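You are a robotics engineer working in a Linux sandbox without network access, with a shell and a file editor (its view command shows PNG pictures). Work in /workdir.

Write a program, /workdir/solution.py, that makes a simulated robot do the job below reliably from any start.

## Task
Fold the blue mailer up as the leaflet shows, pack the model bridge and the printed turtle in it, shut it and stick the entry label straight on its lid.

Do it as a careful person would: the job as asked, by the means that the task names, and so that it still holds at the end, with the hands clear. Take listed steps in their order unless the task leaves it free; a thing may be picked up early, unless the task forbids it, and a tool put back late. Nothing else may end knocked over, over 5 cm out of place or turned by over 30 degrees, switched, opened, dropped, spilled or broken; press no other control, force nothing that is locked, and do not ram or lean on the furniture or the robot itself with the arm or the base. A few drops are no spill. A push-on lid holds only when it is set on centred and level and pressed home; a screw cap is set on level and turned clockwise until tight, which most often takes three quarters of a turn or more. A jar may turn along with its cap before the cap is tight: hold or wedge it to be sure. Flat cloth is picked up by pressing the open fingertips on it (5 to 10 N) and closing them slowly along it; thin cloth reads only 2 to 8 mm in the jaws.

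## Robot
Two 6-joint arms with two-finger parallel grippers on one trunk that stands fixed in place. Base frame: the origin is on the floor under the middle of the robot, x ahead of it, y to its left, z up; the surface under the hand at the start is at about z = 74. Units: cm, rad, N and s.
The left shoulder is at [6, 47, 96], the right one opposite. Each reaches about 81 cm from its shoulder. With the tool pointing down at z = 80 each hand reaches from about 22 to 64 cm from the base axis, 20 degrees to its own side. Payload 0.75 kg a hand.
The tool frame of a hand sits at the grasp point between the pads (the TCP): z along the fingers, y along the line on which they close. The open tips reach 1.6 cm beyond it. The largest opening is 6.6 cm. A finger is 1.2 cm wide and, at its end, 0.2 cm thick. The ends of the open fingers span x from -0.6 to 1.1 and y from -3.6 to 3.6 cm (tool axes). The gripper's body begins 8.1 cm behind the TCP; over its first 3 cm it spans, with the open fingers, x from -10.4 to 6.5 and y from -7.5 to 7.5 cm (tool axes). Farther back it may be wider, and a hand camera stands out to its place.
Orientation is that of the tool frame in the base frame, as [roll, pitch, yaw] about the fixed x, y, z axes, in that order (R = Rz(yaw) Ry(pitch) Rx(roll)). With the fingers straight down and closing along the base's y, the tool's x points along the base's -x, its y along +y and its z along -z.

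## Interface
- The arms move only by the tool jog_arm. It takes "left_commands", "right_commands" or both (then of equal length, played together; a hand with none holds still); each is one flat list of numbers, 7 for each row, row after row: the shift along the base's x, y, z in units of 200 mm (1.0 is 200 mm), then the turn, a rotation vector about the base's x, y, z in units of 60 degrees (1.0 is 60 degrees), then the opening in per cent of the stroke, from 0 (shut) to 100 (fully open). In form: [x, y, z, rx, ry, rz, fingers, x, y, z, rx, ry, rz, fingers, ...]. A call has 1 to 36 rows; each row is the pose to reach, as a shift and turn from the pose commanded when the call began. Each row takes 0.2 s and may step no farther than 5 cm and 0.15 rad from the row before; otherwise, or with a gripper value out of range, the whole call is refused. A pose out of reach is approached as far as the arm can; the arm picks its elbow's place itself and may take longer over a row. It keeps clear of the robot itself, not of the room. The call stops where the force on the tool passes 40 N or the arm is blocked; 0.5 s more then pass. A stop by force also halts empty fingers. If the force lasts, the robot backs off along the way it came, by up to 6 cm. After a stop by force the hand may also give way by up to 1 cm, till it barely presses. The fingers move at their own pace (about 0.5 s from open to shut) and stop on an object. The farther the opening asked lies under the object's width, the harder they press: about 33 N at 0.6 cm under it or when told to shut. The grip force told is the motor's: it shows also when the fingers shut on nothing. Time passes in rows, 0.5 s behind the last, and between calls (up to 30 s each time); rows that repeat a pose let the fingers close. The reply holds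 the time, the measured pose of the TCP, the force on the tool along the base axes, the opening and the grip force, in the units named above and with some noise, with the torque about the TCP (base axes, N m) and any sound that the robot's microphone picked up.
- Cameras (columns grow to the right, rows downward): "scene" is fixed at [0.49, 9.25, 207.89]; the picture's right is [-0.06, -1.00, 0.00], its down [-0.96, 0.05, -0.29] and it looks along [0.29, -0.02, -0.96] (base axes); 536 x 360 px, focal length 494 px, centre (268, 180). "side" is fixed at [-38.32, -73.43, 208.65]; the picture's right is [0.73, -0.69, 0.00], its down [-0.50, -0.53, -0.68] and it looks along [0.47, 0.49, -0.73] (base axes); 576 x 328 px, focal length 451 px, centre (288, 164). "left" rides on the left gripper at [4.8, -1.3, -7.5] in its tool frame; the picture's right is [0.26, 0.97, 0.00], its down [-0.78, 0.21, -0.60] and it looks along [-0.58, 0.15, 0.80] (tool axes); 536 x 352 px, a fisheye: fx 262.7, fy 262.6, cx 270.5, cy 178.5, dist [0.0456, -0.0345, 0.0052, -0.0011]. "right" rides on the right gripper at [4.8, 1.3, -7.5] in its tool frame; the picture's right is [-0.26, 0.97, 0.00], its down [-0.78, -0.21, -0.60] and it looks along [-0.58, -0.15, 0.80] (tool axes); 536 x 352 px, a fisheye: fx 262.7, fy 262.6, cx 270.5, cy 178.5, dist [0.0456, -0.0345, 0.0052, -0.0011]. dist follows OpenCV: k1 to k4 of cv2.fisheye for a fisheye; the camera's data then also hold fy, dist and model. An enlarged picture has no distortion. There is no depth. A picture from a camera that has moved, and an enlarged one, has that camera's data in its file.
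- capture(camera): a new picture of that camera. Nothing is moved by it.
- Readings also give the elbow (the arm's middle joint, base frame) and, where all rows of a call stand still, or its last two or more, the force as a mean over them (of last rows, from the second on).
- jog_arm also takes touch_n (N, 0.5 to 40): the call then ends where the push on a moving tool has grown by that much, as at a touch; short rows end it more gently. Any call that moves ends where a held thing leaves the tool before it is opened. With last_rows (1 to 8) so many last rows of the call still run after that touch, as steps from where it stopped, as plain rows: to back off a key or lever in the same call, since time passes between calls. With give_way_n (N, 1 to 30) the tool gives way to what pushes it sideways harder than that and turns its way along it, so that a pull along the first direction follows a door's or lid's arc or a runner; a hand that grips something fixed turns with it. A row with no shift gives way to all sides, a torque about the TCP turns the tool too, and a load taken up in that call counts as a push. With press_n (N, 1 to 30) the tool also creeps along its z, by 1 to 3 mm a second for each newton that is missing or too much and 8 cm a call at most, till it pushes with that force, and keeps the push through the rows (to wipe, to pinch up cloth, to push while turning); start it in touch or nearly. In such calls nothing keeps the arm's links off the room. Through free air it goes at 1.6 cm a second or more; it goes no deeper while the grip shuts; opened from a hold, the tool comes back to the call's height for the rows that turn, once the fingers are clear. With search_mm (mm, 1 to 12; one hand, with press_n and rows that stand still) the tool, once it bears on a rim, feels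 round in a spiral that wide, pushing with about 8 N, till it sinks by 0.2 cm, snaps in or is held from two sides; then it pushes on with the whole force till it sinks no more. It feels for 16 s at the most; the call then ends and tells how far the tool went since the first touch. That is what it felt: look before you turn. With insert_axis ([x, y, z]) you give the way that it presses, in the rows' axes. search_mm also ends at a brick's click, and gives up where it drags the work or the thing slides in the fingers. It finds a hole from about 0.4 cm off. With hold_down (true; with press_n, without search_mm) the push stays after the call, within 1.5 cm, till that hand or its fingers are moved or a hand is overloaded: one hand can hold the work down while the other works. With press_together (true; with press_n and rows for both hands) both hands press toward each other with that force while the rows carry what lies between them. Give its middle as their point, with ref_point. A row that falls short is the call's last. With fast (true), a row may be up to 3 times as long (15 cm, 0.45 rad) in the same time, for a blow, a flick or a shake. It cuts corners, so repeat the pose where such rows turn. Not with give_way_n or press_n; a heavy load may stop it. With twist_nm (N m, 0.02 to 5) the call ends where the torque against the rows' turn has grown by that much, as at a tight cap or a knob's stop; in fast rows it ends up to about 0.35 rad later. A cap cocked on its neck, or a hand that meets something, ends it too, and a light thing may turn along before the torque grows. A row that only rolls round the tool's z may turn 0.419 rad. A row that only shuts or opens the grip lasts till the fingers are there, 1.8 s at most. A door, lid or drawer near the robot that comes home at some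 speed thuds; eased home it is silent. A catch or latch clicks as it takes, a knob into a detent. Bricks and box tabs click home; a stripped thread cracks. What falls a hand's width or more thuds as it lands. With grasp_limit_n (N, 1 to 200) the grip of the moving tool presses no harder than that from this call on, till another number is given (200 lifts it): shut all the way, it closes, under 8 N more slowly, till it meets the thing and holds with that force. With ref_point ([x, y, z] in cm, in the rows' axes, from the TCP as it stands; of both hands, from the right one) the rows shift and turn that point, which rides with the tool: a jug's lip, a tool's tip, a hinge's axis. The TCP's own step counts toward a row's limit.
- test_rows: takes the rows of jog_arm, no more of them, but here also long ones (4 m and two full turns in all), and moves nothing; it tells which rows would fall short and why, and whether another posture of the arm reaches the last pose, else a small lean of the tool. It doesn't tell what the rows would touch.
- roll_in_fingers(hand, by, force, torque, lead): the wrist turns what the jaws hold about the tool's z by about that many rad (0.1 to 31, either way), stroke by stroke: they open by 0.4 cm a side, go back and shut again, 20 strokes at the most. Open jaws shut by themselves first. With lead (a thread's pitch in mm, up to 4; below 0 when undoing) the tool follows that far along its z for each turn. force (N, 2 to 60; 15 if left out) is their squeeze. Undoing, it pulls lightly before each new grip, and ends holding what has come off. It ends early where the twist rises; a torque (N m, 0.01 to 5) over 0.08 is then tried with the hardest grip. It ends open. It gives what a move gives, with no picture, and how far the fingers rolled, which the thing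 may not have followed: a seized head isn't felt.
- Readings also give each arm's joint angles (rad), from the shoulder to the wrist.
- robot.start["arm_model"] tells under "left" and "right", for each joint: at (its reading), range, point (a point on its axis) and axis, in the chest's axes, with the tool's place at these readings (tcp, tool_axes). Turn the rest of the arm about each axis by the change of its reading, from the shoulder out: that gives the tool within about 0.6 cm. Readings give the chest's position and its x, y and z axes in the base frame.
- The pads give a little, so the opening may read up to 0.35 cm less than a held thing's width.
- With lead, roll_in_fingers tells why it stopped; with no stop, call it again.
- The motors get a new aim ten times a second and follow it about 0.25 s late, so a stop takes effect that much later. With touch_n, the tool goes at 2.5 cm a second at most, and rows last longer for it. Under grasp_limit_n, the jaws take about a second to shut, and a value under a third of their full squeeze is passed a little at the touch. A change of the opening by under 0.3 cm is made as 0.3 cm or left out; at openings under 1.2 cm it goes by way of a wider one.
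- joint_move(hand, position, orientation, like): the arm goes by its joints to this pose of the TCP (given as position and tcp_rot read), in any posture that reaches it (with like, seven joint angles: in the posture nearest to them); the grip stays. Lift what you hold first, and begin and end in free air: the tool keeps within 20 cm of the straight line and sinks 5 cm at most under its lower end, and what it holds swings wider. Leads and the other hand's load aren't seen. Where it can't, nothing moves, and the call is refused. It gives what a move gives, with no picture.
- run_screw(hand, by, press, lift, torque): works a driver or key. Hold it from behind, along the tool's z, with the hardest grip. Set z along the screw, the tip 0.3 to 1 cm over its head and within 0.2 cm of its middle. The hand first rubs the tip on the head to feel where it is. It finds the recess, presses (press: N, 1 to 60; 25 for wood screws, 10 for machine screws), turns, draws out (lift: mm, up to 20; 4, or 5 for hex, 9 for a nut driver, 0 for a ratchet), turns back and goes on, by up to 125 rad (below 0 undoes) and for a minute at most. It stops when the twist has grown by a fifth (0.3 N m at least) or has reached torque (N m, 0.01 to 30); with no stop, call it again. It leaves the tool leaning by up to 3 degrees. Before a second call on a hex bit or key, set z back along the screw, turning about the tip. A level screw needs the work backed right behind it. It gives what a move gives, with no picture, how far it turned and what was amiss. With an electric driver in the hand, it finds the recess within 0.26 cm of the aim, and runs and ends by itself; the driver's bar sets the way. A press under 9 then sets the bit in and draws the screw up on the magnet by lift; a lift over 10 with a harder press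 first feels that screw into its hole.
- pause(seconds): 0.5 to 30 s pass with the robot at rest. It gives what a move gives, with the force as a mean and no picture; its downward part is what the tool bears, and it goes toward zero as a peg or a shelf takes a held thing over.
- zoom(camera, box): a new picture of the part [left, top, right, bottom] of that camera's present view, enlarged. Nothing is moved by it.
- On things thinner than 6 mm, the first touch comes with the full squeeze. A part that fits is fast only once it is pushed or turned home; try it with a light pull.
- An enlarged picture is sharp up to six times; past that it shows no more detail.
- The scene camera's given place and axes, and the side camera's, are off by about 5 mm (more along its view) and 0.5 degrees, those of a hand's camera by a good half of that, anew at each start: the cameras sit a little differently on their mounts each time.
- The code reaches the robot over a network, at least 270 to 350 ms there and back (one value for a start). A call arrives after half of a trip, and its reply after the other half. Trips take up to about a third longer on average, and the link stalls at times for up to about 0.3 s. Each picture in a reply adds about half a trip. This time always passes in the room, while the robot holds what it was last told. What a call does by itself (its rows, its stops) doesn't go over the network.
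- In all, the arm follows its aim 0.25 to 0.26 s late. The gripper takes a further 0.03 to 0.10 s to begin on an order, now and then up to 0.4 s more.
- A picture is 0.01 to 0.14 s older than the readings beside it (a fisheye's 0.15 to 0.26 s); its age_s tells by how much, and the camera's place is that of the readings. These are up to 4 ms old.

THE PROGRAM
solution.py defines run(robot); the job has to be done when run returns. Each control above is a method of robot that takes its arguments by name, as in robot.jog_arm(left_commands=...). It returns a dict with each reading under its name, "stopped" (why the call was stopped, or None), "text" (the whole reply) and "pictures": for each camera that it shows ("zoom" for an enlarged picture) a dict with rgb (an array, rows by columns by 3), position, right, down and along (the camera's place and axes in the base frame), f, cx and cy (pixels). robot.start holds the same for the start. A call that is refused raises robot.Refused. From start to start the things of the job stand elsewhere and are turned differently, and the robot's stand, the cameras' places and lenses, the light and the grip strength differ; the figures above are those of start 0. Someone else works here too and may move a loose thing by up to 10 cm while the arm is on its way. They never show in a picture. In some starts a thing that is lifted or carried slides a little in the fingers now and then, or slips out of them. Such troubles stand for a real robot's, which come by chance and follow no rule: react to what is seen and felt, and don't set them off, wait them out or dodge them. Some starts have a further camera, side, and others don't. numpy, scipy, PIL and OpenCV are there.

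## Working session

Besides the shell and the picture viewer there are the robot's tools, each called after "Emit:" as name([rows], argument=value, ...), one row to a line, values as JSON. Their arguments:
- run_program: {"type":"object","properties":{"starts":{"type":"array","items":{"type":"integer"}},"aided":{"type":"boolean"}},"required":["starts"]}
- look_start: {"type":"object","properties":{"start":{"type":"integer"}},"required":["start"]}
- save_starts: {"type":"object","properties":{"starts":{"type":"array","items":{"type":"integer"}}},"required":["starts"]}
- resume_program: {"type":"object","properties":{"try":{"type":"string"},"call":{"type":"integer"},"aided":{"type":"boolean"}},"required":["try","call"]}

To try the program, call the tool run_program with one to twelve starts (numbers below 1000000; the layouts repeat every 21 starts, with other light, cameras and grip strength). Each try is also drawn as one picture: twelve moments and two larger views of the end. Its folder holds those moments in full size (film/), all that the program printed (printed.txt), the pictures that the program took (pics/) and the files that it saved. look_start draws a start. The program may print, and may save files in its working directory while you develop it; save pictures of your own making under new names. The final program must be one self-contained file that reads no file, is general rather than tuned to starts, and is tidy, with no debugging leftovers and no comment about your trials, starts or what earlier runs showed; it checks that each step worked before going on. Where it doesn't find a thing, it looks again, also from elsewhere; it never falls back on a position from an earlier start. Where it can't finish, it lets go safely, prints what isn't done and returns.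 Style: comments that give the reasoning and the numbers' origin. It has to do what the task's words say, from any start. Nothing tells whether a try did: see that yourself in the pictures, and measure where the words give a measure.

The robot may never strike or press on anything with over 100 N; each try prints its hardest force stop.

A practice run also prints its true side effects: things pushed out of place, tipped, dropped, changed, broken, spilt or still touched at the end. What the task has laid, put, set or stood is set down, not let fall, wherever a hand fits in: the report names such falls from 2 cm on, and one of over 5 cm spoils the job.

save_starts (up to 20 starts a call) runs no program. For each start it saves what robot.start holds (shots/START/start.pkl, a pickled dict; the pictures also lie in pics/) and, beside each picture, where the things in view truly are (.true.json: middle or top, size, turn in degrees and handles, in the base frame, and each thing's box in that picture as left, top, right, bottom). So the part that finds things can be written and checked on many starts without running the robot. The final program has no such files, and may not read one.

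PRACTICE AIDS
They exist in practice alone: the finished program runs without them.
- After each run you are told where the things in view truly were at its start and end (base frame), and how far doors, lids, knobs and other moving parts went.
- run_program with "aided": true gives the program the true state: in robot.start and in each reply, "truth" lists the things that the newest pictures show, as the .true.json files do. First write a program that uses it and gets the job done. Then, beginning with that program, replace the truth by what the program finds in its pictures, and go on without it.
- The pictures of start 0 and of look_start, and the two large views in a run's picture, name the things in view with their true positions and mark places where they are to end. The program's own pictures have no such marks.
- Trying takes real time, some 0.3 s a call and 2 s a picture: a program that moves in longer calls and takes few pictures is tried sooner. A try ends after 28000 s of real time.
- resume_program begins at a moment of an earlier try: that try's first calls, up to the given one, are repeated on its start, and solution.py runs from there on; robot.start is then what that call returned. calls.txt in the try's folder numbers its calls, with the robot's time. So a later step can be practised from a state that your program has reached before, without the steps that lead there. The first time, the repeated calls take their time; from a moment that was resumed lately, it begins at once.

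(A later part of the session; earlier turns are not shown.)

Emit:
run_program(starts=[26,24,23,28,10,12,14,15,16,17,18,19], aided=true)

```text
start 26: the program ran to its end; ended at 882 s after 394 calls; force stops 2, the hardest at 49 N; side effects: cp box back is still touched; cp box right roll is still touched; cp box right dust is still touched; picture: runs/100_start26/film.png
truly, at the start (base frame, cm): blue mailer middle [38.4, 15.2, 74.1], turned 102.0 degrees; model bridge middle [47.6, 39.3, 74.9], turned 4.0 degrees; blue mailer inside top [38.0, 15.1, 74.3], turned 102.0 degrees; printed turtle middle [21.9, 32.7, 74.8], turned -99.0 degrees; entry label middle [43.3, -12.6, 81.5], turned -79.0 degrees; blue mailer left lid wing middle [25.8, 2.6, 74.1], turned to 0.0 degrees (shut 90.0, open 0.0); blue mailer left back ear middle [33.3, 3.4, 74.1], turned to 0.0 degrees (shut 90.0, open 0.0); blue mailer lid middle [23.8, 12.1, 74.1], turned to -0.0 degrees (shut 90.0, open 0.0); blue mailer back wall middle [31.0, 13.6, 74.1], turned to -0.0 degrees (shut 90.0, open 0.0); blue mailer left outer wall middle [40.7, 3.7, 74.1], turned to -0.0 degrees (shut 90.0, open 0.0); blue mailer left wall top middle [41.4, 0.6, 74.1], turned to -0.0 degrees (shut 90.0, open 0.0); blue mailer right inner wall middle [34.7, 32.8, 74.1], turned to -0.0 degrees (shut 90.0, open 0.0); blue mailer tuck flap middle [17.0, 10.7, 74.1], turned to -0.0 degrees (shut 90.0, open 0.0); blue mailer left inner wall middle [42.0, -2.4, 74.1], turned to -0.0 degrees (shut 90.0, open 0.0); blue mailer right wall top middle [35.3, 29.7, 74.1], turned to -0.0 degrees (shut 90.0, open 0.0); blue mailer left front ear middle [47.7, 6.4, 74.1], turned to -0.0 degrees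 (shut 90.0, open 0.0)
truly, at the end (base frame, cm): blue mailer middle [28.5, 6.2, 80.4], turned 172.0 degrees; model bridge middle [37.1, 49.7, 74.9], turned 1.0 degrees; blue mailer inside top [28.6, 5.9, 80.6], turned 172.0 degrees; printed turtle middle [47.6, 49.5, 74.8], turned -7.0 degrees; entry label middle [43.3, -12.6, 81.5], turned -79.0 degrees; blue mailer right wall top middle [24.0, 8.3, 89.5], turned to 76.1 degrees (shut 90.0, open 0.0); blue mailer right lid wing middle [26.7, -1.5, 92.1], turned to -130.4 degrees (shut 90.0, open 0.0); blue mailer right front ear middle [22.5, 10.3, 86.3], turned to 89.4 degrees (shut 90.0, open 0.0); blue mailer right back ear middle [22.6, 4.6, 87.8], turned to 90.1 degrees (shut 90.0, open 0.0); blue mailer right inner wall middle [23.0, 7.8, 87.0], turned to 103.0 degrees (shut 90.0, open 0.0); blue mailer right outer wall middle [22.3, 7.8, 87.2], turned to 89.7 degrees (shut 90.0, open 0.0); blue mailer back wall middle [29.8, 1.6, 83.9], turned to 78.5 degrees (shut 90.0, open 0.0); blue mailer lid middle [32.8, -1.0, 89.8], turned to -33.5 degrees (shut 90.0, open 0.0); blue mailer front wall middle [30.0, 11.3, 81.8], turned to 89.8 degrees (shut 90.0, open 0.0); blue mailer tuck flap middle [35.1, -4.9, 95.0], turned to -0.7 degrees (shut 90.0, open 0.0); blue mailer left back ear middle [37.3, 2.6, 79.5], turned to 89.0 degrees (shut 90.0, open 0.0)
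truly, parts that move: blue mailer left lid wing turns from 90 (shut) to 0 (open) degrees: 0 at the start, 0 to 45.4 on the way, 19.8 at the end; blue mailer left back ear turns from 90 (shut) to 0 (open) degrees: 0 at the start, -77.7 to 155.2 on the way, 89 at the end; blue mailer lid turns from 90 (shut) to 0 (open) degrees: -0 at the start, -99.9 to 10.5 on the way, -33.5 at the end; blue mailer back wall turns from 90 (shut) to 0 (open) degrees: -0 at the start, -0 to 160.7 on the way, 78.5 at the end; blue mailer left outer wall turns from 90 (shut) to 0 (open) degrees: -0 at the start, -0.1 to 3.8 on the way, 0.9 at the end; blue mailer left wall top turns from 90 (shut) to 0 (open) degrees: -0 at the start, -0.1 to 0.1 on the way, 0.1 at the end; blue mailer right inner wall turns from 90 (shut) to 0 (open) degrees: -0 at the start, -0 to 128.4 on the way, 103 at the end; blue mailer tuck flap turns from 90 (shut) to 0 (open) degrees: -0 at the start, -0.7 to 0.1 on the way, -0.7 at the end

start 24: the program ran to its end; ended at 1197 s after 541 calls; force stops 1, the hardest at 40 N; side effects: none; picture: runs/100_start24/film.png
truly, at the start (base frame, cm): blue mailer middle [35.5, 7.8, 74.1], turned -142.0 degrees; model bridge middle [29.6, 33.8, 74.9], turned -147.0 degrees; blue mailer inside top [35.7, 7.5, 74.3], turned -142.0 degrees; printed turtle middle [44.0, 40.8, 74.8], turned 110.0 degrees; entry label middle [37.4, -26.1, 81.5], turned -115.0 degrees; blue mailer right back ear middle [31.8, -4.5, 74.1], turned to 0.0 degrees (shut 90.0, open 0.0); blue mailer back wall middle [40.1, 1.9, 74.1], turned to -0.0 degrees (shut 90.0, open 0.0); blue mailer right lid wing middle [37.0, -9.9, 74.1], turned to 0.0 degrees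 (shut 90.0, open 0.0); blue mailer right outer wall middle [26.3, 0.5, 74.1], turned to -0.0 degrees (shut 90.0, open 0.0); blue mailer lid middle [44.7, -3.9, 74.1], turned to -0.0 degrees (shut 90.0, open 0.0); blue mailer right wall top middle [23.8, -1.5, 74.1], turned to -0.0 degrees (shut 90.0, open 0.0); blue mailer right inner wall middle [21.4, -3.4, 74.1], turned to -0.0 degrees (shut 90.0, open 0.0); blue mailer right front ear middle [22.7, 7.0, 74.1], turned to -0.0 degrees (shut 90.0, open 0.0); blue mailer tuck flap middle [49.0, -9.3, 74.1], turned to -0.0 degrees (shut 90.0, open 0.0); blue mailer front wall middle [30.8, 13.6, 74.1], turned to 0.0 degrees (shut 90.0, open 0.0); blue mailer left back ear middle [48.2, 8.5, 74.1], turned to 0.0 degrees (shut 90.0, open 0.0)
truly, at the end (base frame, cm): blue mailer middle [36.6, -12.0, 74.1], turned -76.0 degrees; model bridge middle [35.9, -8.9, 75.2], turned 103.0 degrees; blue mailer inside top [37.0, -11.9, 74.3], turned -76.0 degrees; printed turtle middle [36.9, -15.5, 75.1], turned -167.0 degrees; entry label middle [25.4, -46.9, 94.3], turned -151.0 degrees; label feeder middle [41.7, -28.2, 77.7], turned -115.0 degrees; blue mailer right wall top middle [38.7, -20.3, 79.8], turned to 93.0 degrees (shut 90.0, open 0.0); blue mailer right front ear middle [36.1, -20.9, 76.9], turned to 89.4 degrees (shut 90.0, open 0.0); blue mailer right outer wall middle [38.8, -20.6, 77.0], turned to 89.5 degrees (shut 90.0, open 0.0); blue mailer right inner wall middle [38.6, -19.9, 77.0], turned to 86.3 degrees (shut 90.0, open 0.0); blue mailer right lid wing middle [38.7, -19.4, 77.6], turned to 89.7 degrees (shut 90.0, open 0.0); blue mailer right back ear middle [41.2, -19.6, 76.8], turned to 89.4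 degrees (shut 90.0, open 0.0); blue mailer front wall middle [32.1, -13.2, 77.0], turned to 89.2 degrees (shut 90.0, open 0.0); blue mailer tuck flap middle [32.4, -13.1, 77.0], turned to 88.1 degrees (shut 90.0, open 0.0); blue mailer lid middle [36.7, -12.0, 79.7], turned to 91.4 degrees (shut 90.0, open 0.0)
truly, parts that move: blue mailer right back ear turns from 90 (shut) to 0 (open) degrees: 0 at the start, -77.3 to 161.5 on the way, 89.4 at the end; blue mailer back wall turns from 90 (shut) to 0 (open) degrees: -0 at the start, -0.1 to 160.6 on the way, 90.9 at the end; blue mailer right lid wing turns from 90 (shut) to 0 (open) degrees: 0 at the start, -8.5 to 151 on the way, 89.7 at the end; blue mailer right outer wall turns from 90 (shut) to 0 (open) degrees: -0 at the start, -0 to 90.5 on the way, 89.5 at the end; blue mailer lid turns from 90 (shut) to 0 (open) degrees: -0 at the start, -96.5 to 91.5 on the way, 91.4 at the end; blue mailer right wall top turns from 90 (shut) to 0 (open) degrees: -0 at the start, -0.2 to 94.3 on the way, 93 at the end; blue mailer right inner wall turns from 90 (shut) to 0 (open) degrees: -0 at the start, -0 to 130.6 on the way, 86.3 at the end; blue mailer right front ear turns from 90 (shut) to 0 (open) degrees: -0 at the start, -26.7 to 156.7 on the way, 89.4 at the end

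start 23: the program ran to its end; ended at 1217 s after 522 calls; force stops 0; side effects: none; picture: runs/100_start23/film.png
truly, at the start (base frame, cm): blue mailer middle [39.9, -11.1, 74.1], turned -96.0 degrees; model bridge middle [57.7, 14.9, 74.9], turned -53.0 degrees; blue mailer inside top [40.3, -11.2, 74.3], turned -96.0 degrees; printed turtle middle [26.2, 13.3, 74.8], turned -51.0 degrees; entry label middle [46.4, -38.1, 81.5], turned -69.0 degrees; blue mailer right inner wall middle [37.9, -29.0, 74.1], turned to -0.0 degrees (shut 90.0, open 0.0); blue mailer right wall top middle [38.3, -25.9, 74.1], turned to -0.0 degrees (shut 90.0, open 0.0); blue mailer right outer wall middle [38.6, -22.7, 74.1], turned to -0.0 degrees (shut 90.0, open 0.0); blue mailer right front ear middle [31.5, -20.7, 74.1], turned to -0.0 degrees (shut 90.0, open 0.0); blue mailer right back ear middle [46.0, -22.4, 74.1], turned to 0.0 degrees (shut 90.0, open 0.0); label feeder middle [50.9, -36.3, 77.7], turned -69.0 degrees; blue mailer front wall middle [32.5, -10.3, 74.1], turned to 0.0 degrees (shut 90.0, open 0.0); blue mailer left front ear middle [33.8, 0.1, 74.1], turned to -0.0 degrees (shut 90.0, open 0.0); blue mailer right lid wing middle [53.6, -22.5, 74.1], turned to 0.0 degrees (shut 90.0, open 0.0); blue mailer back wall middle [47.4, -11.9, 74.1], turned to -0.0 degrees (shut 90.0, open 0.0); blue mailer left wall top middle [41.6, 3.7, 74.1], turned to -0.0 degrees (shut 90.0, open 0.0)
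truly, at the end (base frame, cm): blue mailer middle [39.0, -0.4, 74.1], turned -102.0 degrees; model bridge middle [39.4, 2.1, 75.2], turned 77.0 degrees; blue mailer inside top [39.4, -0.4, 74.3], turned -102.0 degrees; printed turtle middle [38.8, -4.0, 75.1], turned -12.0 degrees; entry label middle [38.3, -1.8, 79.8], turned -101.0 degrees; label feeder middle [50.9, -36.3, 77.7], turned -69.0 degrees
truly, parts that move: blue mailer right inner wall turns from 90 (shut) to 0 (open) degrees: -0 at the start, -0 to 110.5 on the way, 87.1 at the end; blue mailer right wall top turns from 90 (shut) to 0 (open) degrees: -0 at the start, -0.1 to 94.3 on the way, 92.2 at the end; blue mailer right outer wall turns from 90 (shut) to 0 (open) degrees: -0 at the start, -0 to 90.5 on the way, 89.5 at the end; blue mailer right front ear turns from 90 (shut) to 0 (open) degrees: -0 at the start, -27.8 to 156.9 on the way, 89.4 at the end; blue mailer right back ear turns from 90 (shut) to 0 (open) degrees: 0 at the start, -76.8 to 158.4 on the way, 89.4 at the end; blue mailer front wall turns from 90 (shut) to 0 (open) degrees: 0 at the start, 0 to 148.3 on the way, 89.1 at the end; blue mailer left front ear turns from 90 (shut) to 0 (open) degrees: -0 at the start, -27.8 to 157.3 on the way, 89.4 at the end; blue mailer right lid wing turns from 90 (shut) to 0 (open) degrees: 0 at the start, -7.6 to 151.5 on the way, 90.2 at the end

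start 28: the program ran to its end; ended at 878 s after 388 calls; force stops 2, the hardest at 46 N; side effects: none; picture: runs/100_start28/film.png
truly, at the start (base frame, cm): blue mailer middle [26.9, 1.6, 74.1], turned -100.0 degrees; model bridge middle [47.2, 17.5, 74.9], turned -147.0 degrees; blue mailer inside top [27.3, 1.6, 74.3], turned -100.0 degrees; printed turtle middle [47.4, 34.8, 74.8], turned 142.0 degrees; entry label middle [31.0, -26.4, 81.5], turned -70.0 degrees; blue mailer right outer wall middle [24.8, -9.9, 74.1], turned to -0.0 degrees (shut 90.0, open 0.0); blue mailer right wall top middle [24.2, -13.0, 74.1], turned to -0.0 degrees (shut 90.0, open 0.0); blue mailer right back ear middle [32.2, -10.0, 74.1], turned to 0.0 degrees (shut 90.0, open 0.0); blue mailer right inner wall middle [23.7, -16.1, 74.1], turned to -0.0 degrees (shut 90.0, open 0.0); label feeder middle [35.5, -24.7, 77.7], turned -70.0 degrees; blue mailer left wall top middle [29.5, 16.3, 74.1], turned to -0.0 degrees (shut 90.0, open 0.0); blue mailer left outer wall middle [28.9, 13.1, 74.1], turned to -0.0 degrees (shut 90.0, open 0.0); blue mailer left inner wall middle [30.0, 19.3, 74.1], turned to -0.0 degrees (shut 90.0, open 0.0); blue mailer left back ear middle [35.9, 10.7, 74.1], turned to 0.0 degrees (shut 90.0, open 0.0); blue mailer right front ear middle [17.8, -7.4, 74.1], turned to -0.0 degrees (shut 90.0, open 0.0); blue mailer left front ear middle [21.5, 13.2, 74.1], turned to -0.0 degrees (shut 90.0, open 0.0)
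truly, at the end (base frame, cm): blue mailer middle [31.1, 3.7, 74.1], turned -44.0 degrees; model bridge middle [45.6, 46.3, 74.9], turned 0.0 degrees; blue mailer inside top [31.4, 4.0, 74.3], turned -44.0 degrees; printed turtle middle [37.0, 52.2, 74.8], turned -179.0 degrees; entry label middle [31.0, -26.4, 81.5], turned -70.0 degrees; blue mailer lid middle [36.7, 9.6, 82.8], turned to -48.5 degrees (shut 90.0, open 0.0); blue mailer left lid wing middle [31.6, 16.2, 81.3], turned to -72.8 degrees (shut 90.0, open 0.0); blue mailer tuck flap middle [40.4, 13.5, 87.3], turned to -1.2 degrees (shut 90.0, open 0.0); blue mailer left wall top middle [24.9, 9.6, 79.9], turned to 86.3 degrees (shut 90.0, open 0.0); blue mailer left back ear middle [26.8, 11.5, 76.9], turned to 89.4 degrees (shut 90.0, open 0.0); blue mailer left inner wall middle [25.2, 9.3, 77.1], turned to 93.0 degrees (shut 90.0, open 0.0); blue mailer back wall middle [34.4, 7.1, 77.0], turned to 89.1 degrees (shut 90.0, open 0.0); blue mailer left outer wall middle [24.7, 9.8, 77.0], turned to 89.5 degrees (shut 90.0, open 0.0); blue mailer left front ear middle [23.1, 7.6, 76.8], turned to 89.4 degrees (shut 90.0, open 0.0); blue mailer front wall middle [27.9, 0.3, 77.0], turned to 90.1 degrees (shut 90.0, open 0.0); blue mailer right lid wing middle [43.4, 2.7, 83.2], turned to 17.9 degrees (shut 90.0, open 0.0)
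truly, parts that move: blue mailer right outer wall turns from 90 (shut) to 0 (open) degrees: -0 at the start, -0 to 90.5 on the way, 89.5 at the end; blue mailer right wall top turns from 90 (shut) to 0 (open) degrees: -0 at the start, -0.1 to 93.6 on the way, 91.1 at the end; blue mailer right back ear turns from 90 (shut) to 0 (open) degrees: 0 at the start, -77.3 to 161.4 on the way, 89.4 at the end; blue mailer right inner wall turns from 90 (shut) to 0 (open) degrees: -0 at the start, -0 to 111 on the way, 85.7 at the end; blue mailer left wall top turns from 90 (shut) to 0 (open) degrees: -0 at the start, -0.1 to 95.7 on the way, 86.3 at the end; blue mailer left outer wall turns from 90 (shut) to 0 (open) degrees: -0 at the start, -0 to 90.5 on the way, 89.5 at the end; blue mailer left inner wall turns from 90 (shut) to 0 (open) degrees: -0 at the start, -0 to 131.9 on the way, 93 at the end; blue mailer left back ear turns from 90 (shut) to 0 (open) degrees: 0 at the start, -76.6 to 157.8 on the way, 89.4 at the end

start 10: the program ran to its end; ended at 1108 s after 503 calls; force stops 2, the hardest at 40 N; side effects: none; picture: runs/100_start10/film.png
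truly, at the start (base frame, cm): blue mailer middle [35.6, 1.7, 74.1], turned -108.0 degrees; model bridge middle [33.8, 29.3, 74.9], turned 72.0 degrees; blue mailer inside top [36.0, 1.6, 74.3], turned -108.0 degrees; printed turtle middle [47.7, 27.5, 74.8], turned 117.0 degrees; entry label middle [46.9, -26.0, 81.5], turned -79.0 degrees; blue mailer right outer wall middle [32.1, -9.4, 74.1], turned to -0.0 degrees (shut 90.0, open 0.0); blue mailer right wall top middle [31.1, -12.5, 74.1], turned to -0.0 degrees (shut 90.0, open 0.0); blue mailer left inner wall middle [41.1, 18.8, 74.1], turned to -0.0 degrees (shut 90.0, open 0.0); blue mailer right back ear middle [39.4, -10.5, 74.1], turned to 0.0 degrees (shut 90.0, open 0.0); blue mailer right inner wall middle [30.2, -15.4, 74.1], turned to -0.0 degrees (shut 90.0, open 0.0); blue mailer right front ear middle [25.4, -6.1, 74.1], turned to -0.0 degrees (shut 90.0, open 0.0); blue mailer left wall top middle [40.1, 15.9, 74.1], turned to -0.0 degrees (shut 90.0, open 0.0); blue mailer back wall middle [42.8, -0.6, 74.1], turned to -0.0 degrees (shut 90.0, open 0.0); blue mailer front wall middle [28.5, 4.0, 74.1], turned to 0.0 degrees (shut 90.0, open 0.0); blue mailer right lid wing middle [46.8, -12.1, 74.1], turned to 0.0 degrees (shut 90.0, open 0.0); blue mailer left outer wall middle [39.2, 12.9, 74.1], turned to -0.0 degrees (shut 90.0, open 0.0)
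truly, at the end (base frame, cm): blue mailer middle [41.0, 0.2, 74.2], turned -87.0 degrees; model bridge middle [36.9, 52.0, 74.9], turned -180.0 degrees; blue mailer inside top [41.4, 0.2, 74.3], turned -87.0 degrees; printed turtle middle [44.2, 46.1, 74.8], turned -179.0 degrees; entry label middle [46.9, -26.0, 81.5], turned -79.0 degrees; label feeder middle [51.7, -25.1, 77.7], turned -79.0 degrees; blue mailer left inner wall middle [40.3, 13.7, 78.6], turned to 1.4 degrees (shut 90.0, open 0.0); blue mailer left wall top middle [40.3, 14.5, 75.6], turned to 91.8 degrees (shut 90.0, open 0.0)
truly, parts that move: blue mailer right outer wall turns from 90 (shut) to 0 (open) degrees: -0 at the start, -0.1 to 90.4 on the way, 89.5 at the end; blue mailer right wall top turns from 90 (shut) to 0 (open) degrees: -0 at the start, -0.1 to 95.4 on the way, 94.9 at the end; blue mailer left inner wall turns from 90 (shut) to 0 (open) degrees: -0 at the start, -12.2 to 10.2 on the way, 1.4 at the end; blue mailer right back ear turns from 90 (shut) to 0 (open) degrees: 0 at the start, -76.5 to 158 on the way, 89.4 at the end; blue mailer right inner wall turns from 90 (shut) to 0 (open) degrees: -0 at the start, -0 to 107.1 on the way, 84.8 at the end; blue mailer right front ear turns from 90 (shut) to 0 (open) degrees: -0 at the start, -17.7 to 155.6 on the way, 89.4 at the end; blue mailer left wall top turns from 90 (shut) to 0 (open) degrees: -0 at the start, -28.4 to 154.8 on the way, 91.8 at the end; blue mailer back wall turns from 90 (shut) to 0 (open) degrees: -0 at the start, -0 to 160.9 on the way, 89.3 at the end

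start 12: the program ran to its end; ended at 1143 s after 492 calls; force stops 1, the hardest at 40 N; side effects: none; picture: runs/100_start12/film.png
truly, at the start (base frame, cm): blue mailer middle [38.9, 7.0, 74.1], turned -106.0 degrees; model bridge middle [53.2, 34.7, 74.9], turned 105.0 degrees; blue mailer inside top [39.3, 6.9, 74.3], turned -106.0 degrees; printed turtle middle [43.7, 44.1, 74.8], turned 39.0 degrees; entry label middle [61.0, -20.6, 81.5], turned -99.0 degrees; blue mailer left inner wall middle [43.9, 24.3, 74.1], turned to -0.0 degrees (shut 90.0, open 0.0); blue mailer left wall top middle [43.1, 21.3, 74.1], turned to -0.0 degrees (shut 90.0, open 0.0); blue mailer left front ear middle [34.8, 19.1, 74.1], turned to -0.0 degrees (shut 90.0, open 0.0); blue mailer right front ear middle [28.9, -1.0, 74.1], turned to -0.0 degrees (shut 90.0, open 0.0); blue mailer left outer wall middle [42.2, 18.2, 74.1], turned to -0.0 degrees (shut 90.0, open 0.0); blue mailer right outer wall middle [35.6, -4.2, 74.1], turned to -0.0 degrees (shut 90.0, open 0.0); blue mailer right wall top middle [34.7, -7.3, 74.1], turned to -0.0 degrees (shut 90.0, open 0.0); blue mailer right inner wall middle [33.9, -10.3, 74.1], turned to -0.0 degrees (shut 90.0, open 0.0); blue mailer front wall middle [31.7, 9.1, 74.1], turned to 0.0 degrees (shut 90.0, open 0.0); blue mailer right back ear middle [43.0, -5.1, 74.1], turned to 0.0 degrees (shut 90.0, open 0.0); blue mailer left back ear middle [48.9, 15.0, 74.1], turned to 0.0 degrees (shut 90.0, open 0.0)
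truly, at the end (base frame, cm): blue mailer middle [37.2, -4.5, 74.1], turned -89.0 degrees; model bridge middle [37.1, -1.6, 75.2], turned -89.0 degrees; blue mailer inside top [37.6, -4.5, 74.3], turned -89.0 degrees; printed turtle middle [36.4, -8.2, 75.1], turned -180.0 degrees; entry label middle [37.3, -6.4, 79.8], turned -89.0 degrees; blue mailer right wall top middle [37.4, -13.0, 79.8], turned to 93.5 degrees (shut 90.0, open 0.0); blue mailer right front ear middle [34.7, -13.1, 76.9], turned to 89.4 degrees (shut 90.0, open 0.0); blue mailer right outer wall middle [37.4, -13.4, 77.0], turned to 89.5 degrees (shut 90.0, open 0.0); blue mailer right inner wall middle [37.4, -12.7, 77.0], turned to 85.7 degrees (shut 90.0, open 0.0); blue mailer right lid wing middle [37.6, -12.3, 77.6], turned to 88.9 degrees (shut 90.0, open 0.0); blue mailer right back ear middle [40.0, -13.0, 76.8], turned to 89.4 degrees (shut 90.0, open 0.0)
truly, parts that move: blue mailer left inner wall turns from 90 (shut) to 0 (open) degrees: -0 at the start, -0 to 110.4 on the way, 84.7 at the end; blue mailer left wall top turns from 90 (shut) to 0 (open) degrees: -0 at the start, -0.1 to 98.5 on the way, 94.6 at the end; blue mailer left front ear turns from 90 (shut) to 0 (open) degrees: -0 at the start, -26.3 to 158.1 on the way, 89.4 at the end; blue mailer right front ear turns from 90 (shut) to 0 (open) degrees: -0 at the start, -26.3 to 158.5 on the way, 89.4 at the end; blue mailer left outer wall turns from 90 (shut) to 0 (open) degrees: -0 at the start, -0 to 90.5 on the way, 89.5 at the end; blue mailer right outer wall turns from 90 (shut) to 0 (open) degrees: -0 at the start, -0 to 90.5 on the way, 89.5 at the end; blue mailer right wall top turns from 90 (shut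) to 0 (open) degrees: -0 at the start, -0.1 to 95 on the way, 93.5 at the end; blue mailer right inner wall turns from 90 (shut) to 0 (open) degrees: -0 at the start, -0 to 108.1 on the way, 85.7 at the end

start 14: the program ran to its end; ended at 747 s after 308 calls; force stops 0; side effects: none; picture: runs/100_start14/film.png
truly, at the start (base frame, cm): blue mailer middle [37.8, 12.0, 74.1], turned -172.0 degrees; model bridge middle [35.0, 44.9, 74.9], turned 100.0 degrees; blue mailer inside top [37.9, 11.6, 74.3], turned -172.0 degrees; printed turtle middle [24.5, 37.9, 74.8], turned -34.0 degrees; entry label middle [35.6, -25.5, 81.5], turned -111.0 degrees; blue mailer right back ear middle [28.4, 3.3, 74.1], turned to 0.0 degrees (shut 90.0, open 0.0); blue mailer right outer wall middle [26.2, 10.4, 74.1], turned to -0.0 degrees (shut 90.0, open 0.0); blue mailer right lid wing middle [30.2, -4.0, 74.1], turned to 0.0 degrees (shut 90.0, open 0.0); blue mailer right wall top middle [23.1, 10.0, 74.1], turned to -0.0 degrees (shut 90.0, open 0.0); blue mailer back wall middle [38.9, 4.6, 74.1], turned to -0.0 degrees (shut 90.0, open 0.0); blue mailer right inner wall middle [20.0, 9.6, 74.1], turned to -0.0 degrees (shut 90.0, open 0.0); blue mailer lid middle [39.9, -2.7, 74.1], turned to -0.0 degrees (shut 90.0, open 0.0); blue mailer right front ear middle [26.4, 17.9, 74.1], turned to -0.0 degrees (shut 90.0, open 0.0); blue mailer tuck flap middle [40.8, -9.6, 74.1], turned to -0.0 degrees (shut 90.0, open 0.0); blue mailer front wall middle [36.8, 19.4, 74.1], turned to 0.0 degrees (shut 90.0, open 0.0); blue mailer left back ear middle [49.2, 6.2, 74.1], turned to 0.0 degrees (shut 90.0, open 0.0)
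truly, at the end (base frame, cm): blue mailer middle [45.4, -5.2, 76.2], turned -134.0 degrees; model bridge middle [35.0, 44.9, 74.9], turned 100.0 degrees; blue mailer inside top [45.7, -5.5, 76.2], turned -134.0 degrees; printed turtle middle [24.5, 37.9, 74.8], turned -34.0 degrees; entry label middle [35.6, -25.5, 81.5], turned -112.0 degrees; label feeder middle [40.0, -27.3, 77.7], turned -112.0 degrees; blue mailer right lid wing middle [46.7, -19.9, 79.2], turned to -9.2 degrees (shut 90.0, open 0.0); blue mailer right wall top middle [41.3, -13.1, 81.3], turned to 85.3 degrees (shut 90.0, open 0.0); blue mailer right outer wall middle [40.2, -12.5, 78.8], turned to 89.5 degrees (shut 90.0, open 0.0); blue mailer right back ear middle [42.0, -13.8, 77.4], turned to 89.4 degrees (shut 90.0, open 0.0); blue mailer right inner wall middle [40.7, -12.0, 78.9], turned to 93.9 degrees (shut 90.0, open 0.0); blue mailer right front ear middle [38.7, -10.6, 79.7], turned to 89.4 degrees (shut 90.0, open 0.0)
truly, parts that move: blue mailer right back ear turns from 90 (shut) to 0 (open) degrees: 0 at the start, -76.9 to 156.8 on the way, 89.4 at the end; blue mailer right outer wall turns from 90 (shut) to 0 (open) degrees: -0 at the start, -0 to 90.5 on the way, 89.5 at the end; blue mailer right lid wing turns from 90 (shut) to 0 (open) degrees: 0 at the start, -24.6 to 44.6 on the way, -9.2 at the end; blue mailer right wall top turns from 90 (shut) to 0 (open) degrees: -0 at the start, -0.1 to 95 on the way, 85.3 at the end; blue mailer back wall turns from 90 (shut) to 0 (open) degrees: -0 at the start, -0 to 160.5 on the way, 91.2 at the end; blue mailer right inner wall turns from 90 (shut) to 0 (open) degrees: -0 at the start, -0 to 129.9 on the way, 93.9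 at the end; blue mailer lid turns from 90 (shut) to 0 (open) degrees: -0 at the start, -98.2 to 10 on the way, -61.7 at the end; blue mailer right front ear turns from 90 (shut) to 0 (open) degrees: -0 at the start, -20 to 155.1 on the way, 89.4 at the end

start 15: the program ran to its end; ended at 680 s after 293 calls; force stops 0; side effects: none; picture: runs/100_start15/film.png
truly, at the start (base frame, cm): blue mailer middle [31.4, 3.0, 74.1], turned -90.0 degrees; model bridge middle [40.3, 29.0, 74.9], turned 64.0 degrees; blue mailer inside top [31.8, 3.0, 74.3], turned -90.0 degrees; printed turtle middle [52.0, 28.6, 74.8], turned -155.0 degrees; entry label middle [45.5, -19.0, 81.5], turned -125.0 degrees; blue mailer left inner wall middle [31.2, 21.0, 74.1], turned to -0.0 degrees (shut 90.0, open 0.0); blue mailer left wall top middle [31.3, 17.9, 74.1], turned to -0.0 degrees (shut 90.0, open 0.0); blue mailer left outer wall middle [31.3, 14.7, 74.1], turned to -0.0 degrees (shut 90.0, open 0.0); blue mailer left back ear middle [38.6, 13.6, 74.1], turned to 0.0 degrees (shut 90.0, open 0.0); blue mailer left lid wing middle [46.1, 12.9, 74.1], turned to 0.0 degrees (shut 90.0, open 0.0); blue mailer left front ear middle [23.9, 13.4, 74.1], turned to -0.0 degrees (shut 90.0, open 0.0); blue mailer right outer wall middle [31.5, -8.7, 74.1], turned to -0.0 degrees (shut 90.0, open 0.0); blue mailer right front ear middle [24.1, -7.6, 74.1], turned to -0.0 degrees (shut 90.0, open 0.0); blue mailer right wall top middle [31.5, -11.9, 74.1], turned to -0.0 degrees (shut 90.0, open 0.0); blue mailer front wall middle [23.9, 2.9, 74.1], turned to 0.0 degrees (shut 90.0, open 0.0); blue mailer right back ear middle [38.8, -7.4, 74.1], turned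 to 0.0 degrees (shut 90.0, open 0.0)
truly, at the end (base frame, cm): blue mailer middle [29.3, -42.0, 74.1], turned -52.0 degrees; model bridge middle [38.7, 51.6, 74.9], turned 179.0 degrees; blue mailer inside top [29.7, -41.8, 74.3], turned -52.0 degrees; printed turtle middle [45.9, 45.7, 74.8], turned -180.0 degrees; entry label middle [45.5, -19.0, 81.5], turned -125.0 degrees; blue mailer tuck flap middle [41.2, -32.7, 85.5], turned to 0.1 degrees (shut 90.0, open 0.0); label feeder middle [49.4, -21.8, 77.7], turned -125.0 degrees; blue mailer left lid wing middle [30.2, -29.2, 82.8], turned to 24.0 degrees (shut 90.0, open 0.0); blue mailer lid middle [36.4, -36.4, 82.1], turned to -55.4 degrees (shut 90.0, open 0.0); blue mailer right lid wing middle [42.4, -44.1, 82.1], turned to 0.9 degrees (shut 90.0, open 0.0); blue mailer left back ear middle [26.3, -33.6, 77.0], turned to 89.9 degrees (shut 90.0, open 0.0); blue mailer back wall middle [33.2, -39.0, 77.0], turned to 85.2 degrees (shut 90.0, open 0.0); blue mailer left outer wall middle [22.1, -32.8, 74.2], turned to 0.6 degrees (shut 90.0, open 0.0); blue mailer left wall top middle [20.1, -30.3, 74.2], turned to 0.5 degrees (shut 90.0, open 0.0); blue mailer left inner wall middle [18.2, -27.9, 74.3], turned to 0.6 degrees (shut 90.0, open 0.0); blue mailer left front ear middle [21.8, -37.1, 77.0], turned to 88.1 degrees (shut 90.0, open 0.0)
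truly, parts that move: blue mailer left inner wall turns from 90 (shut) to 0 (open) degrees: -0 at the start, -0 to 0.6 on the way, 0.6 at the end; blue mailer left wall top turns from 90 (shut) to 0 (open) degrees: -0 at the start, -0.1 to 0.5 on the way, 0.5 at the end; blue mailer left outer wall turns from 90 (shut) to 0 (open) degrees: -0 at the start, -0 to 3.7 on the way, 0.6 at the end; blue mailer left back ear turns from 90 (shut) to 0 (open) degrees: 0 at the start, -78.4 to 156.8 on the way, 89.9 at the end; blue mailer left lid wing turns from 90 (shut) to 0 (open) degrees: 0 at the start, 0 to 53.5 on the way, 24 at the end; blue mailer left front ear turns from 90 (shut) to 0 (open) degrees: -0 at the start, -12.8 to 160.5 on the way, 88.1 at the end; blue mailer right outer wall turns from 90 (shut) to 0 (open) degrees: -0 at the start, -0 to 90.5 on the way, 85.6 at the end; blue mailer right front ear turns from 90 (shut) to 0 (open) degrees: -0 at the start, -12.8 to 156.2 on the way, 88.6 at the end

start 16: the program ran to its end; ended at 1136 s after 507 calls; force stops 2, the hardest at 40 N; side effects: none; picture: runs/100_start16/film.png
truly, at the start (base frame, cm): blue mailer middle [33.4, -4.8, 74.1], turned -92.0 degrees; model bridge middle [43.3, 13.5, 74.9], turned -117.0 degrees; blue mailer inside top [33.8, -4.9, 74.3], turned -92.0 degrees; printed turtle middle [46.2, 24.2, 74.8], turned -172.0 degrees; entry label middle [45.3, -29.4, 81.5], turned -119.0 degrees; blue mailer right wall top middle [33.0, -19.7, 74.1], turned to -0.0 degrees (shut 90.0, open 0.0); blue mailer right outer wall middle [33.1, -16.5, 74.1], turned to -0.0 degrees (shut 90.0, open 0.0); blue mailer right back ear middle [40.4, -15.6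, 74.1], turned to 0.0 degrees (shut 90.0, open 0.0); blue mailer right inner wall middle [32.9, -22.8, 74.1], turned to -0.0 degrees (shut 90.0, open 0.0); blue mailer left inner wall middle [34.0, 13.1, 74.1], turned to -0.0 degrees (shut 90.0, open 0.0); blue mailer left wall top middle [33.9, 10.0, 74.1], turned to -0.0 degrees (shut 90.0, open 0.0); blue mailer right front ear middle [25.8, -15.1, 74.1], turned to -0.0 degrees (shut 90.0, open 0.0); blue mailer right lid wing middle [47.9, -15.1, 74.1], turned to 0.0 degrees (shut 90.0, open 0.0); label feeder middle [49.4, -31.8, 77.7], turned -119.0 degrees; blue mailer left outer wall middle [33.8, 6.8, 74.1], turned to -0.0 degrees (shut 90.0, open 0.0); blue mailer left front ear middle [26.4, 5.9, 74.1], turned to -0.0 degrees (shut 90.0, open 0.0)
truly, at the end (base frame, cm): blue mailer middle [39.4, -4.3, 74.1], turned -87.0 degrees; model bridge middle [39.5, -1.2, 75.2], turned 94.0 degrees; blue mailer inside top [39.8, -4.3, 74.3], turned -87.0 degrees; printed turtle middle [40.3, -7.6, 75.1], turned 1.0 degrees; entry label middle [39.4, -6.1, 79.9], turned -88.0 degrees; label feeder middle [49.4, -31.8, 77.7], turned -119.0 degrees; blue mailer right wall top middle [39.8, -12.8, 79.8], turned to 93.4 degrees (shut 90.0, open 0.0); blue mailer right front ear middle [37.2, -12.9, 76.9], turned to 89.4 degrees (shut 90.0, open 0.0); blue mailer right outer wall middle [39.9, -13.2, 77.0], turned to 89.5 degrees (shut 90.0, open 0.0); blue mailer right inner wall middle [39.8, -12.4, 77.0], turned to 85.9 degrees (shut 90.0, open 0.0); blue mailer right lid wing middle [40.0, -12.0, 77.6], turned to 89.6 degrees (shut 90.0, open 0.0)
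truly, parts that move: blue mailer right wall top turns from 90 (shut) to 0 (open) degrees: -0 at the start, -0.2 to 93.9 on the way, 93.4 at the end; blue mailer right outer wall turns from 90 (shut) to 0 (open) degrees: -0 at the start, -0 to 90.5 on the way, 89.5 at the end; blue mailer right back ear turns from 90 (shut) to 0 (open) degrees: 0 at the start, -76.9 to 156.1 on the way, 89.4 at the end; blue mailer right inner wall turns from 90 (shut) to 0 (open) degrees: -0 at the start, -0 to 131.8 on the way, 85.9 at the end; blue mailer left inner wall turns from 90 (shut) to 0 (open) degrees: -0 at the start, -0 to 110.4 on the way, 85.2 at the end; blue mailer left wall top turns from 90 (shut) to 0 (open) degrees: -0 at the start, -0.1 to 98.1 on the way, 94 at the end; blue mailer right front ear turns from 90 (shut) to 0 (open) degrees: -0 at the start, -24.7 to 157.1 on the way, 89.4 at the end; blue mailer right lid wing turns from 90 (shut) to 0 (open) degrees: 0 at the start, -7.7 to 150.9 on the way, 89.6 at the end

start 17: the program ran to its end; ended at 700 s after 306 calls; force stops 1, the hardest at 44 N; side effects: cp box back is still touched; cp box right roll is still touched; picture: runs/100_start17/film.png
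truly, at the start (base frame, cm): blue mailer middle [39.4, 3.1, 74.1], turned -65.0 degrees; model bridge middle [64.3, 27.1, 74.9], turned -36.0 degrees; blue mailer inside top [39.8, 3.3, 74.3], turned -65.0 degrees; printed turtle middle [34.6, 30.2, 74.8], turned -130.0 degrees; entry label middle [54.4, -20.8, 81.5], turned -79.0 degrees; blue mailer right front ear middle [37.2, -9.5, 74.1], turned to -0.0 degrees (shut 90.0, open 0.0); blue mailer front wall middle [32.6, 0.0, 74.1], turned to 0.0 degrees (shut 90.0, open 0.0); blue mailer right outer wall middle [44.3, -7.5, 74.1], turned to -0.0 degrees (shut 90.0, open 0.0); blue mailer right wall top middle [45.7, -10.4, 74.1], turned to -0.0 degrees (shut 90.0, open 0.0); blue mailer right inner wall middle [47.0, -13.2, 74.1], turned to -0.0 degrees (shut 90.0, open 0.0); blue mailer left back ear middle [41.7, 15.7, 74.1], turned to 0.0 degrees (shut 90.0, open 0.0); blue mailer left inner wall middle [31.9, 19.4, 74.1], turned to -0.0 degrees (shut 90.0, open 0.0); blue mailer left wall top middle [33.2, 16.6, 74.1], turned to -0.0 degrees (shut 90.0, open 0.0); blue mailer right back ear middle [50.5, -3.3, 74.1], turned to 0.0 degrees (shut 90.0, open 0.0); blue mailer left outer wall middle [34.5, 13.7, 74.1], turned to -0.0 degrees (shut 90.0, open 0.0); blue mailer left lid wing middle [48.8, 18.2, 74.1], turned to 0.0 degrees (shut 90.0, open 0.0)
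truly, at the end (base frame, cm): blue mailer middle [31.9, -35.4, 89.8], turned -105.0 degrees; model bridge middle [64.3, 27.1, 74.9], turned -36.0 degrees; blue mailer inside top [32.1, -35.2, 90.0], turned -105.0 degrees; printed turtle middle [45.0, 46.1, 74.8], turned 179.0 degrees; entry label middle [54.4, -20.8, 81.5], turned -79.0 degrees; blue mailer right lid wing middle [36.0, -32.8, 103.8], turned to -71.2 degrees (shut 90.0, open 0.0); blue mailer right back ear middle [31.8, -37.9, 98.9], turned to 89.4 degrees (shut 90.0, open 0.0); blue mailer back wall middle [35.1, -32.2, 93.2], turned to 84.8 degrees (shut 90.0, open 0.0); blue mailer lid middle [35.6, -26.9, 97.6], turned to -38.8 degrees (shut 90.0, open 0.0); blue mailer right wall top middle [28.0, -36.4, 99.3], turned to 75.5 degrees (shut 90.0, open 0.0); blue mailer right inner wall middle [29.2, -38.2, 97.6], turned to 103.6 degrees (shut 90.0, open 0.0); blue mailer right outer wall middle [29.2, -38.8, 98.1], turned to 89.7 degrees (shut 90.0, open 0.0); blue mailer right front ear middle [27.0, -39.3, 96.7], turned to 89.4 degrees (shut 90.0, open 0.0); blue mailer tuck flap middle [37.9, -22.0, 102.0], turned to 0.0 degrees (shut 90.0, open 0.0); blue mailer front wall middle [26.6, -34.3, 89.5], turned to 90.7 degrees (shut 90.0, open 0.0); blue mailer left back ear middle [34.7, -27.3, 85.9], turned to 89.6 degrees (shut 90.0, open 0.0)
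truly, parts that move: blue mailer right front ear turns from 90 (shut) to 0 (open) degrees: -0 at the start, -25.4 to 155.1 on the way, 89.4 at the end; blue mailer front wall turns from 90 (shut) to 0 (open) degrees: 0 at the start, 0 to 147.4 on the way, 90.7 at the end; blue mailer right outer wall turns from 90 (shut) to 0 (open) degrees: -0 at the start, -0 to 90.5 on the way, 89.7 at the end; blue mailer right wall top turns from 90 (shut) to 0 (open) degrees: -0 at the start, -0.1 to 95.7 on the way, 75.5 at the end; blue mailer right inner wall turns from 90 (shut) to 0 (open) degrees: -0 at the start, -0 to 107.4 on the way, 103.6 at the end; blue mailer left back ear turns from 90 (shut) to 0 (open) degrees: 0 at the start, -78.4 to 159.8 on the way, 89.6 at the end; blue mailer left inner wall turns from 90 (shut) to 0 (open) degrees: -0 at the start, -0 to 0.1 on the way, 0.1 at the end; blue mailer left wall top turns from 90 (shut) to 0 (open) degrees: -0 at the start, -0.1 to -0 on the way, -0.1 at the end

start 18: the program ran to its end; ended at 1256 s after 535 calls; force stops 1, the hardest at 40 N; side effects: none; picture: runs/100_start18/film.png
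truly, at the start (base frame, cm): blue mailer middle [39.8, 17.8, 74.1], turned -107.0 degrees; model bridge middle [55.5, 33.5, 74.9], turned -151.0 degrees; blue mailer inside top [40.2, 17.7, 74.3], turned -107.0 degrees; printed turtle middle [40.5, 44.3, 74.8], turned -52.0 degrees; entry label middle [46.5, -22.8, 81.5], turned -66.0 degrees; blue mailer right inner wall middle [34.5, 0.6, 74.1], turned to -0.0 degrees (shut 90.0, open 0.0); blue mailer right wall top middle [35.5, 3.5, 74.1], turned to -0.0 degrees (shut 90.0, open 0.0); blue mailer right front ear middle [29.7, 9.9, 74.1], turned to -0.0 degrees (shut 90.0, open 0.0); blue mailer right outer wall middle [36.4, 6.6, 74.1], turned to -0.0 degrees (shut 90.0, open 0.0); blue mailer right back ear middle [43.8, 5.6, 74.1], turned to 0.0 degrees (shut 90.0, open 0.0); blue mailer front wall middle [32.7, 20.0, 74.1], turned to 0.0 degrees (shut 90.0, open 0.0); blue mailer left inner wall middle [45.1, 35.0, 74.1], turned to -0.0 degrees (shut 90.0, open 0.0); blue mailer left wall top middle [44.2, 32.0, 74.1], turned to -0.0 degrees (shut 90.0, open 0.0); blue mailer right lid wing middle [51.1, 4.1, 74.1], turned to 0.0 degrees (shut 90.0, open 0.0); blue mailer left front ear middle [35.9, 30.0, 74.1], turned to -0.0 degrees (shut 90.0, open 0.0); blue mailer back wall middle [47.0, 15.6, 74.1], turned to -0.0 degrees (shut 90.0, open 0.0)
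truly, at the end (base frame, cm): blue mailer middle [39.0, -0.5, 74.1], turned -102.0 degrees; model bridge middle [39.3, 2.3, 75.2], turned -102.0 degrees; blue mailer inside top [39.3, -0.6, 74.3], turned -102.0 degrees; printed turtle middle [38.7, -4.3, 75.1], turned -11.0 degrees; entry label middle [38.5, -2.2, 79.8], turned -103.0 degrees; label feeder middle [50.8, -20.8, 77.7], turned -66.0 degrees
truly, parts that move: blue mailer right inner wall turns from 90 (shut) to 0 (open) degrees: -0 at the start, -0 to 111 on the way, 85.9 at the end; blue mailer right wall top turns from 90 (shut) to 0 (open) degrees: -0 at the start, -0.2 to 94.2 on the way, 93.4 at the end; blue mailer right front ear turns from 90 (shut) to 0 (open) degrees: -0 at the start, -12.1 to 154.4 on the way, 89.4 at the end; blue mailer right outer wall turns from 90 (shut) to 0 (open) degrees: -0 at the start, -0 to 90.5 on the way, 89.5 at the end; blue mailer right back ear turns from 90 (shut) to 0 (open) degrees: 0 at the start, -76.6 to 163 on the way, 89.4 at the end; blue mailer front wall turns from 90 (shut) to 0 (open) degrees: 0 at the start, 0 to 142.2 on the way, 89.1 at the end; blue mailer left inner wall turns from 90 (shut) to 0 (open) degrees: -0 at the start, -0 to 132.7 on the way, 85.6 at the end; blue mailer left wall top turns from 90 (shut) to 0 (open) degrees: -0 at the start, -0.1 to 94.8 on the way, 93.7 at the end

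start 19: the program ran to its end; ended at 1171 s after 514 calls; force stops 0; side effects: none; picture: runs/100_start19/film.png
truly, at the start (base frame, cm): blue mailer middle [36.9, 4.8, 74.1], turned -91.0 degrees; model bridge middle [38.9, 35.0, 74.9], turned 71.0 degrees; blue mailer inside top [37.3, 4.8, 74.3], turned -91.0 degrees; printed turtle middle [52.4, 36.6, 74.8], turned 14.0 degrees; entry label middle [50.8, -24.1, 81.5], turned -113.0 degrees; blue mailer right outer wall middle [36.7, -6.9, 74.1], turned to -0.0 degrees (shut 90.0, open 0.0); blue mailer right wall top middle [36.6, -10.1, 74.1], turned to -0.0 degrees (shut 90.0, open 0.0); blue mailer right front ear middle [29.3, -5.5, 74.1], turned to -0.0 degrees (shut 90.0, open 0.0); blue mailer right inner wall middle [36.5, -13.2, 74.1], turned to -0.0 degrees (shut 90.0, open 0.0); blue mailer right back ear middle [44.0, -5.8, 74.1], turned to 0.0 degrees (shut 90.0, open 0.0); blue mailer front wall middle [29.4, 5.0, 74.1], turned to 0.0 degrees (shut 90.0, open 0.0); blue mailer back wall middle [44.4, 4.7, 74.1], turned to -0.0 degrees (shut 90.0, open 0.0); blue mailer left inner wall middle [37.2, 22.8, 74.1], turned to -0.0 degrees (shut 90.0, open 0.0); blue mailer right lid wing middle [51.5, -5.2, 74.1], turned to 0.0 degrees (shut 90.0, open 0.0); blue mailer left wall top middle [37.2, 19.7, 74.1], turned to -0.0 degrees (shut 90.0, open 0.0); blue mailer left outer wall middle [37.1, 16.5, 74.1], turned to -0.0 degrees (shut 90.0, open 0.0)
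truly, at the end (base frame, cm): blue mailer middle [39.6, -4.7, 74.1], turned -94.0 degrees; model bridge middle [39.9, -1.8, 75.2], turned -93.0 degrees; blue mailer inside top [40.0, -4.7, 74.3], turned -94.0 degrees; printed turtle middle [40.3, -8.4, 75.1], turned -5.0 degrees; entry label middle [39.3, -6.6, 79.8], turned -90.0 degrees; label feeder middle [55.2, -25.9, 77.7], turned -113.0 degrees; blue mailer right wall top middle [39.1, -13.2, 79.8], turned to 93.8 degrees (shut 90.0, open 0.0); blue mailer right front ear middle [36.4, -13.0, 76.9], turned to 89.4 degrees (shut 90.0, open 0.0); blue mailer right outer wall middle [39.1, -13.5, 77.0], turned to 89.5 degrees (shut 90.0, open 0.0); blue mailer right inner wall middle [39.1, -12.8, 77.0], turned to 85.4 degrees (shut 90.0, open 0.0); blue mailer right lid wing middle [39.3, -12.4, 77.6], turned to 89.6 degrees (shut 90.0, open 0.0); blue mailer right back ear middle [41.7, -13.3, 76.8], turned to 89.4 degrees (shut 90.0, open 0.0)
truly, parts that move: blue mailer right outer wall turns from 90 (shut) to 0 (open) degrees: -0 at the start, -0 to 90.5 on the way, 89.5 at the end; blue mailer right wall top turns from 90 (shut) to 0 (open) degrees: -0 at the start, -0.1 to 94 on the way, 93.8 at the end; blue mailer right front ear turns from 90 (shut) to 0 (open) degrees: -0 at the start, -20.1 to 154.3 on the way, 89.4 at the end; blue mailer right inner wall turns from 90 (shut) to 0 (open) degrees: -0 at the start, -0 to 110.2 on the way, 85.4 at the end; blue mailer right back ear turns from 90 (shut) to 0 (open) degrees: 0 at the start, -76.7 to 160.6 on the way, 89.4 at the end; blue mailer front wall turns from 90 (shut) to 0 (open) degrees: 0 at the start, 0 to 145.4 on the way, 89.1 at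 the end; blue mailer back wall turns from 90 (shut) to 0 (open) degrees: -0 at the start, -0 to 160.9 on the way, 91.3 at the end; blue mailer left inner wall turns from 90 (shut) to 0 (open) degrees: -0 at the start, -0 to 109.2 on the way, 84.8 at the end
```

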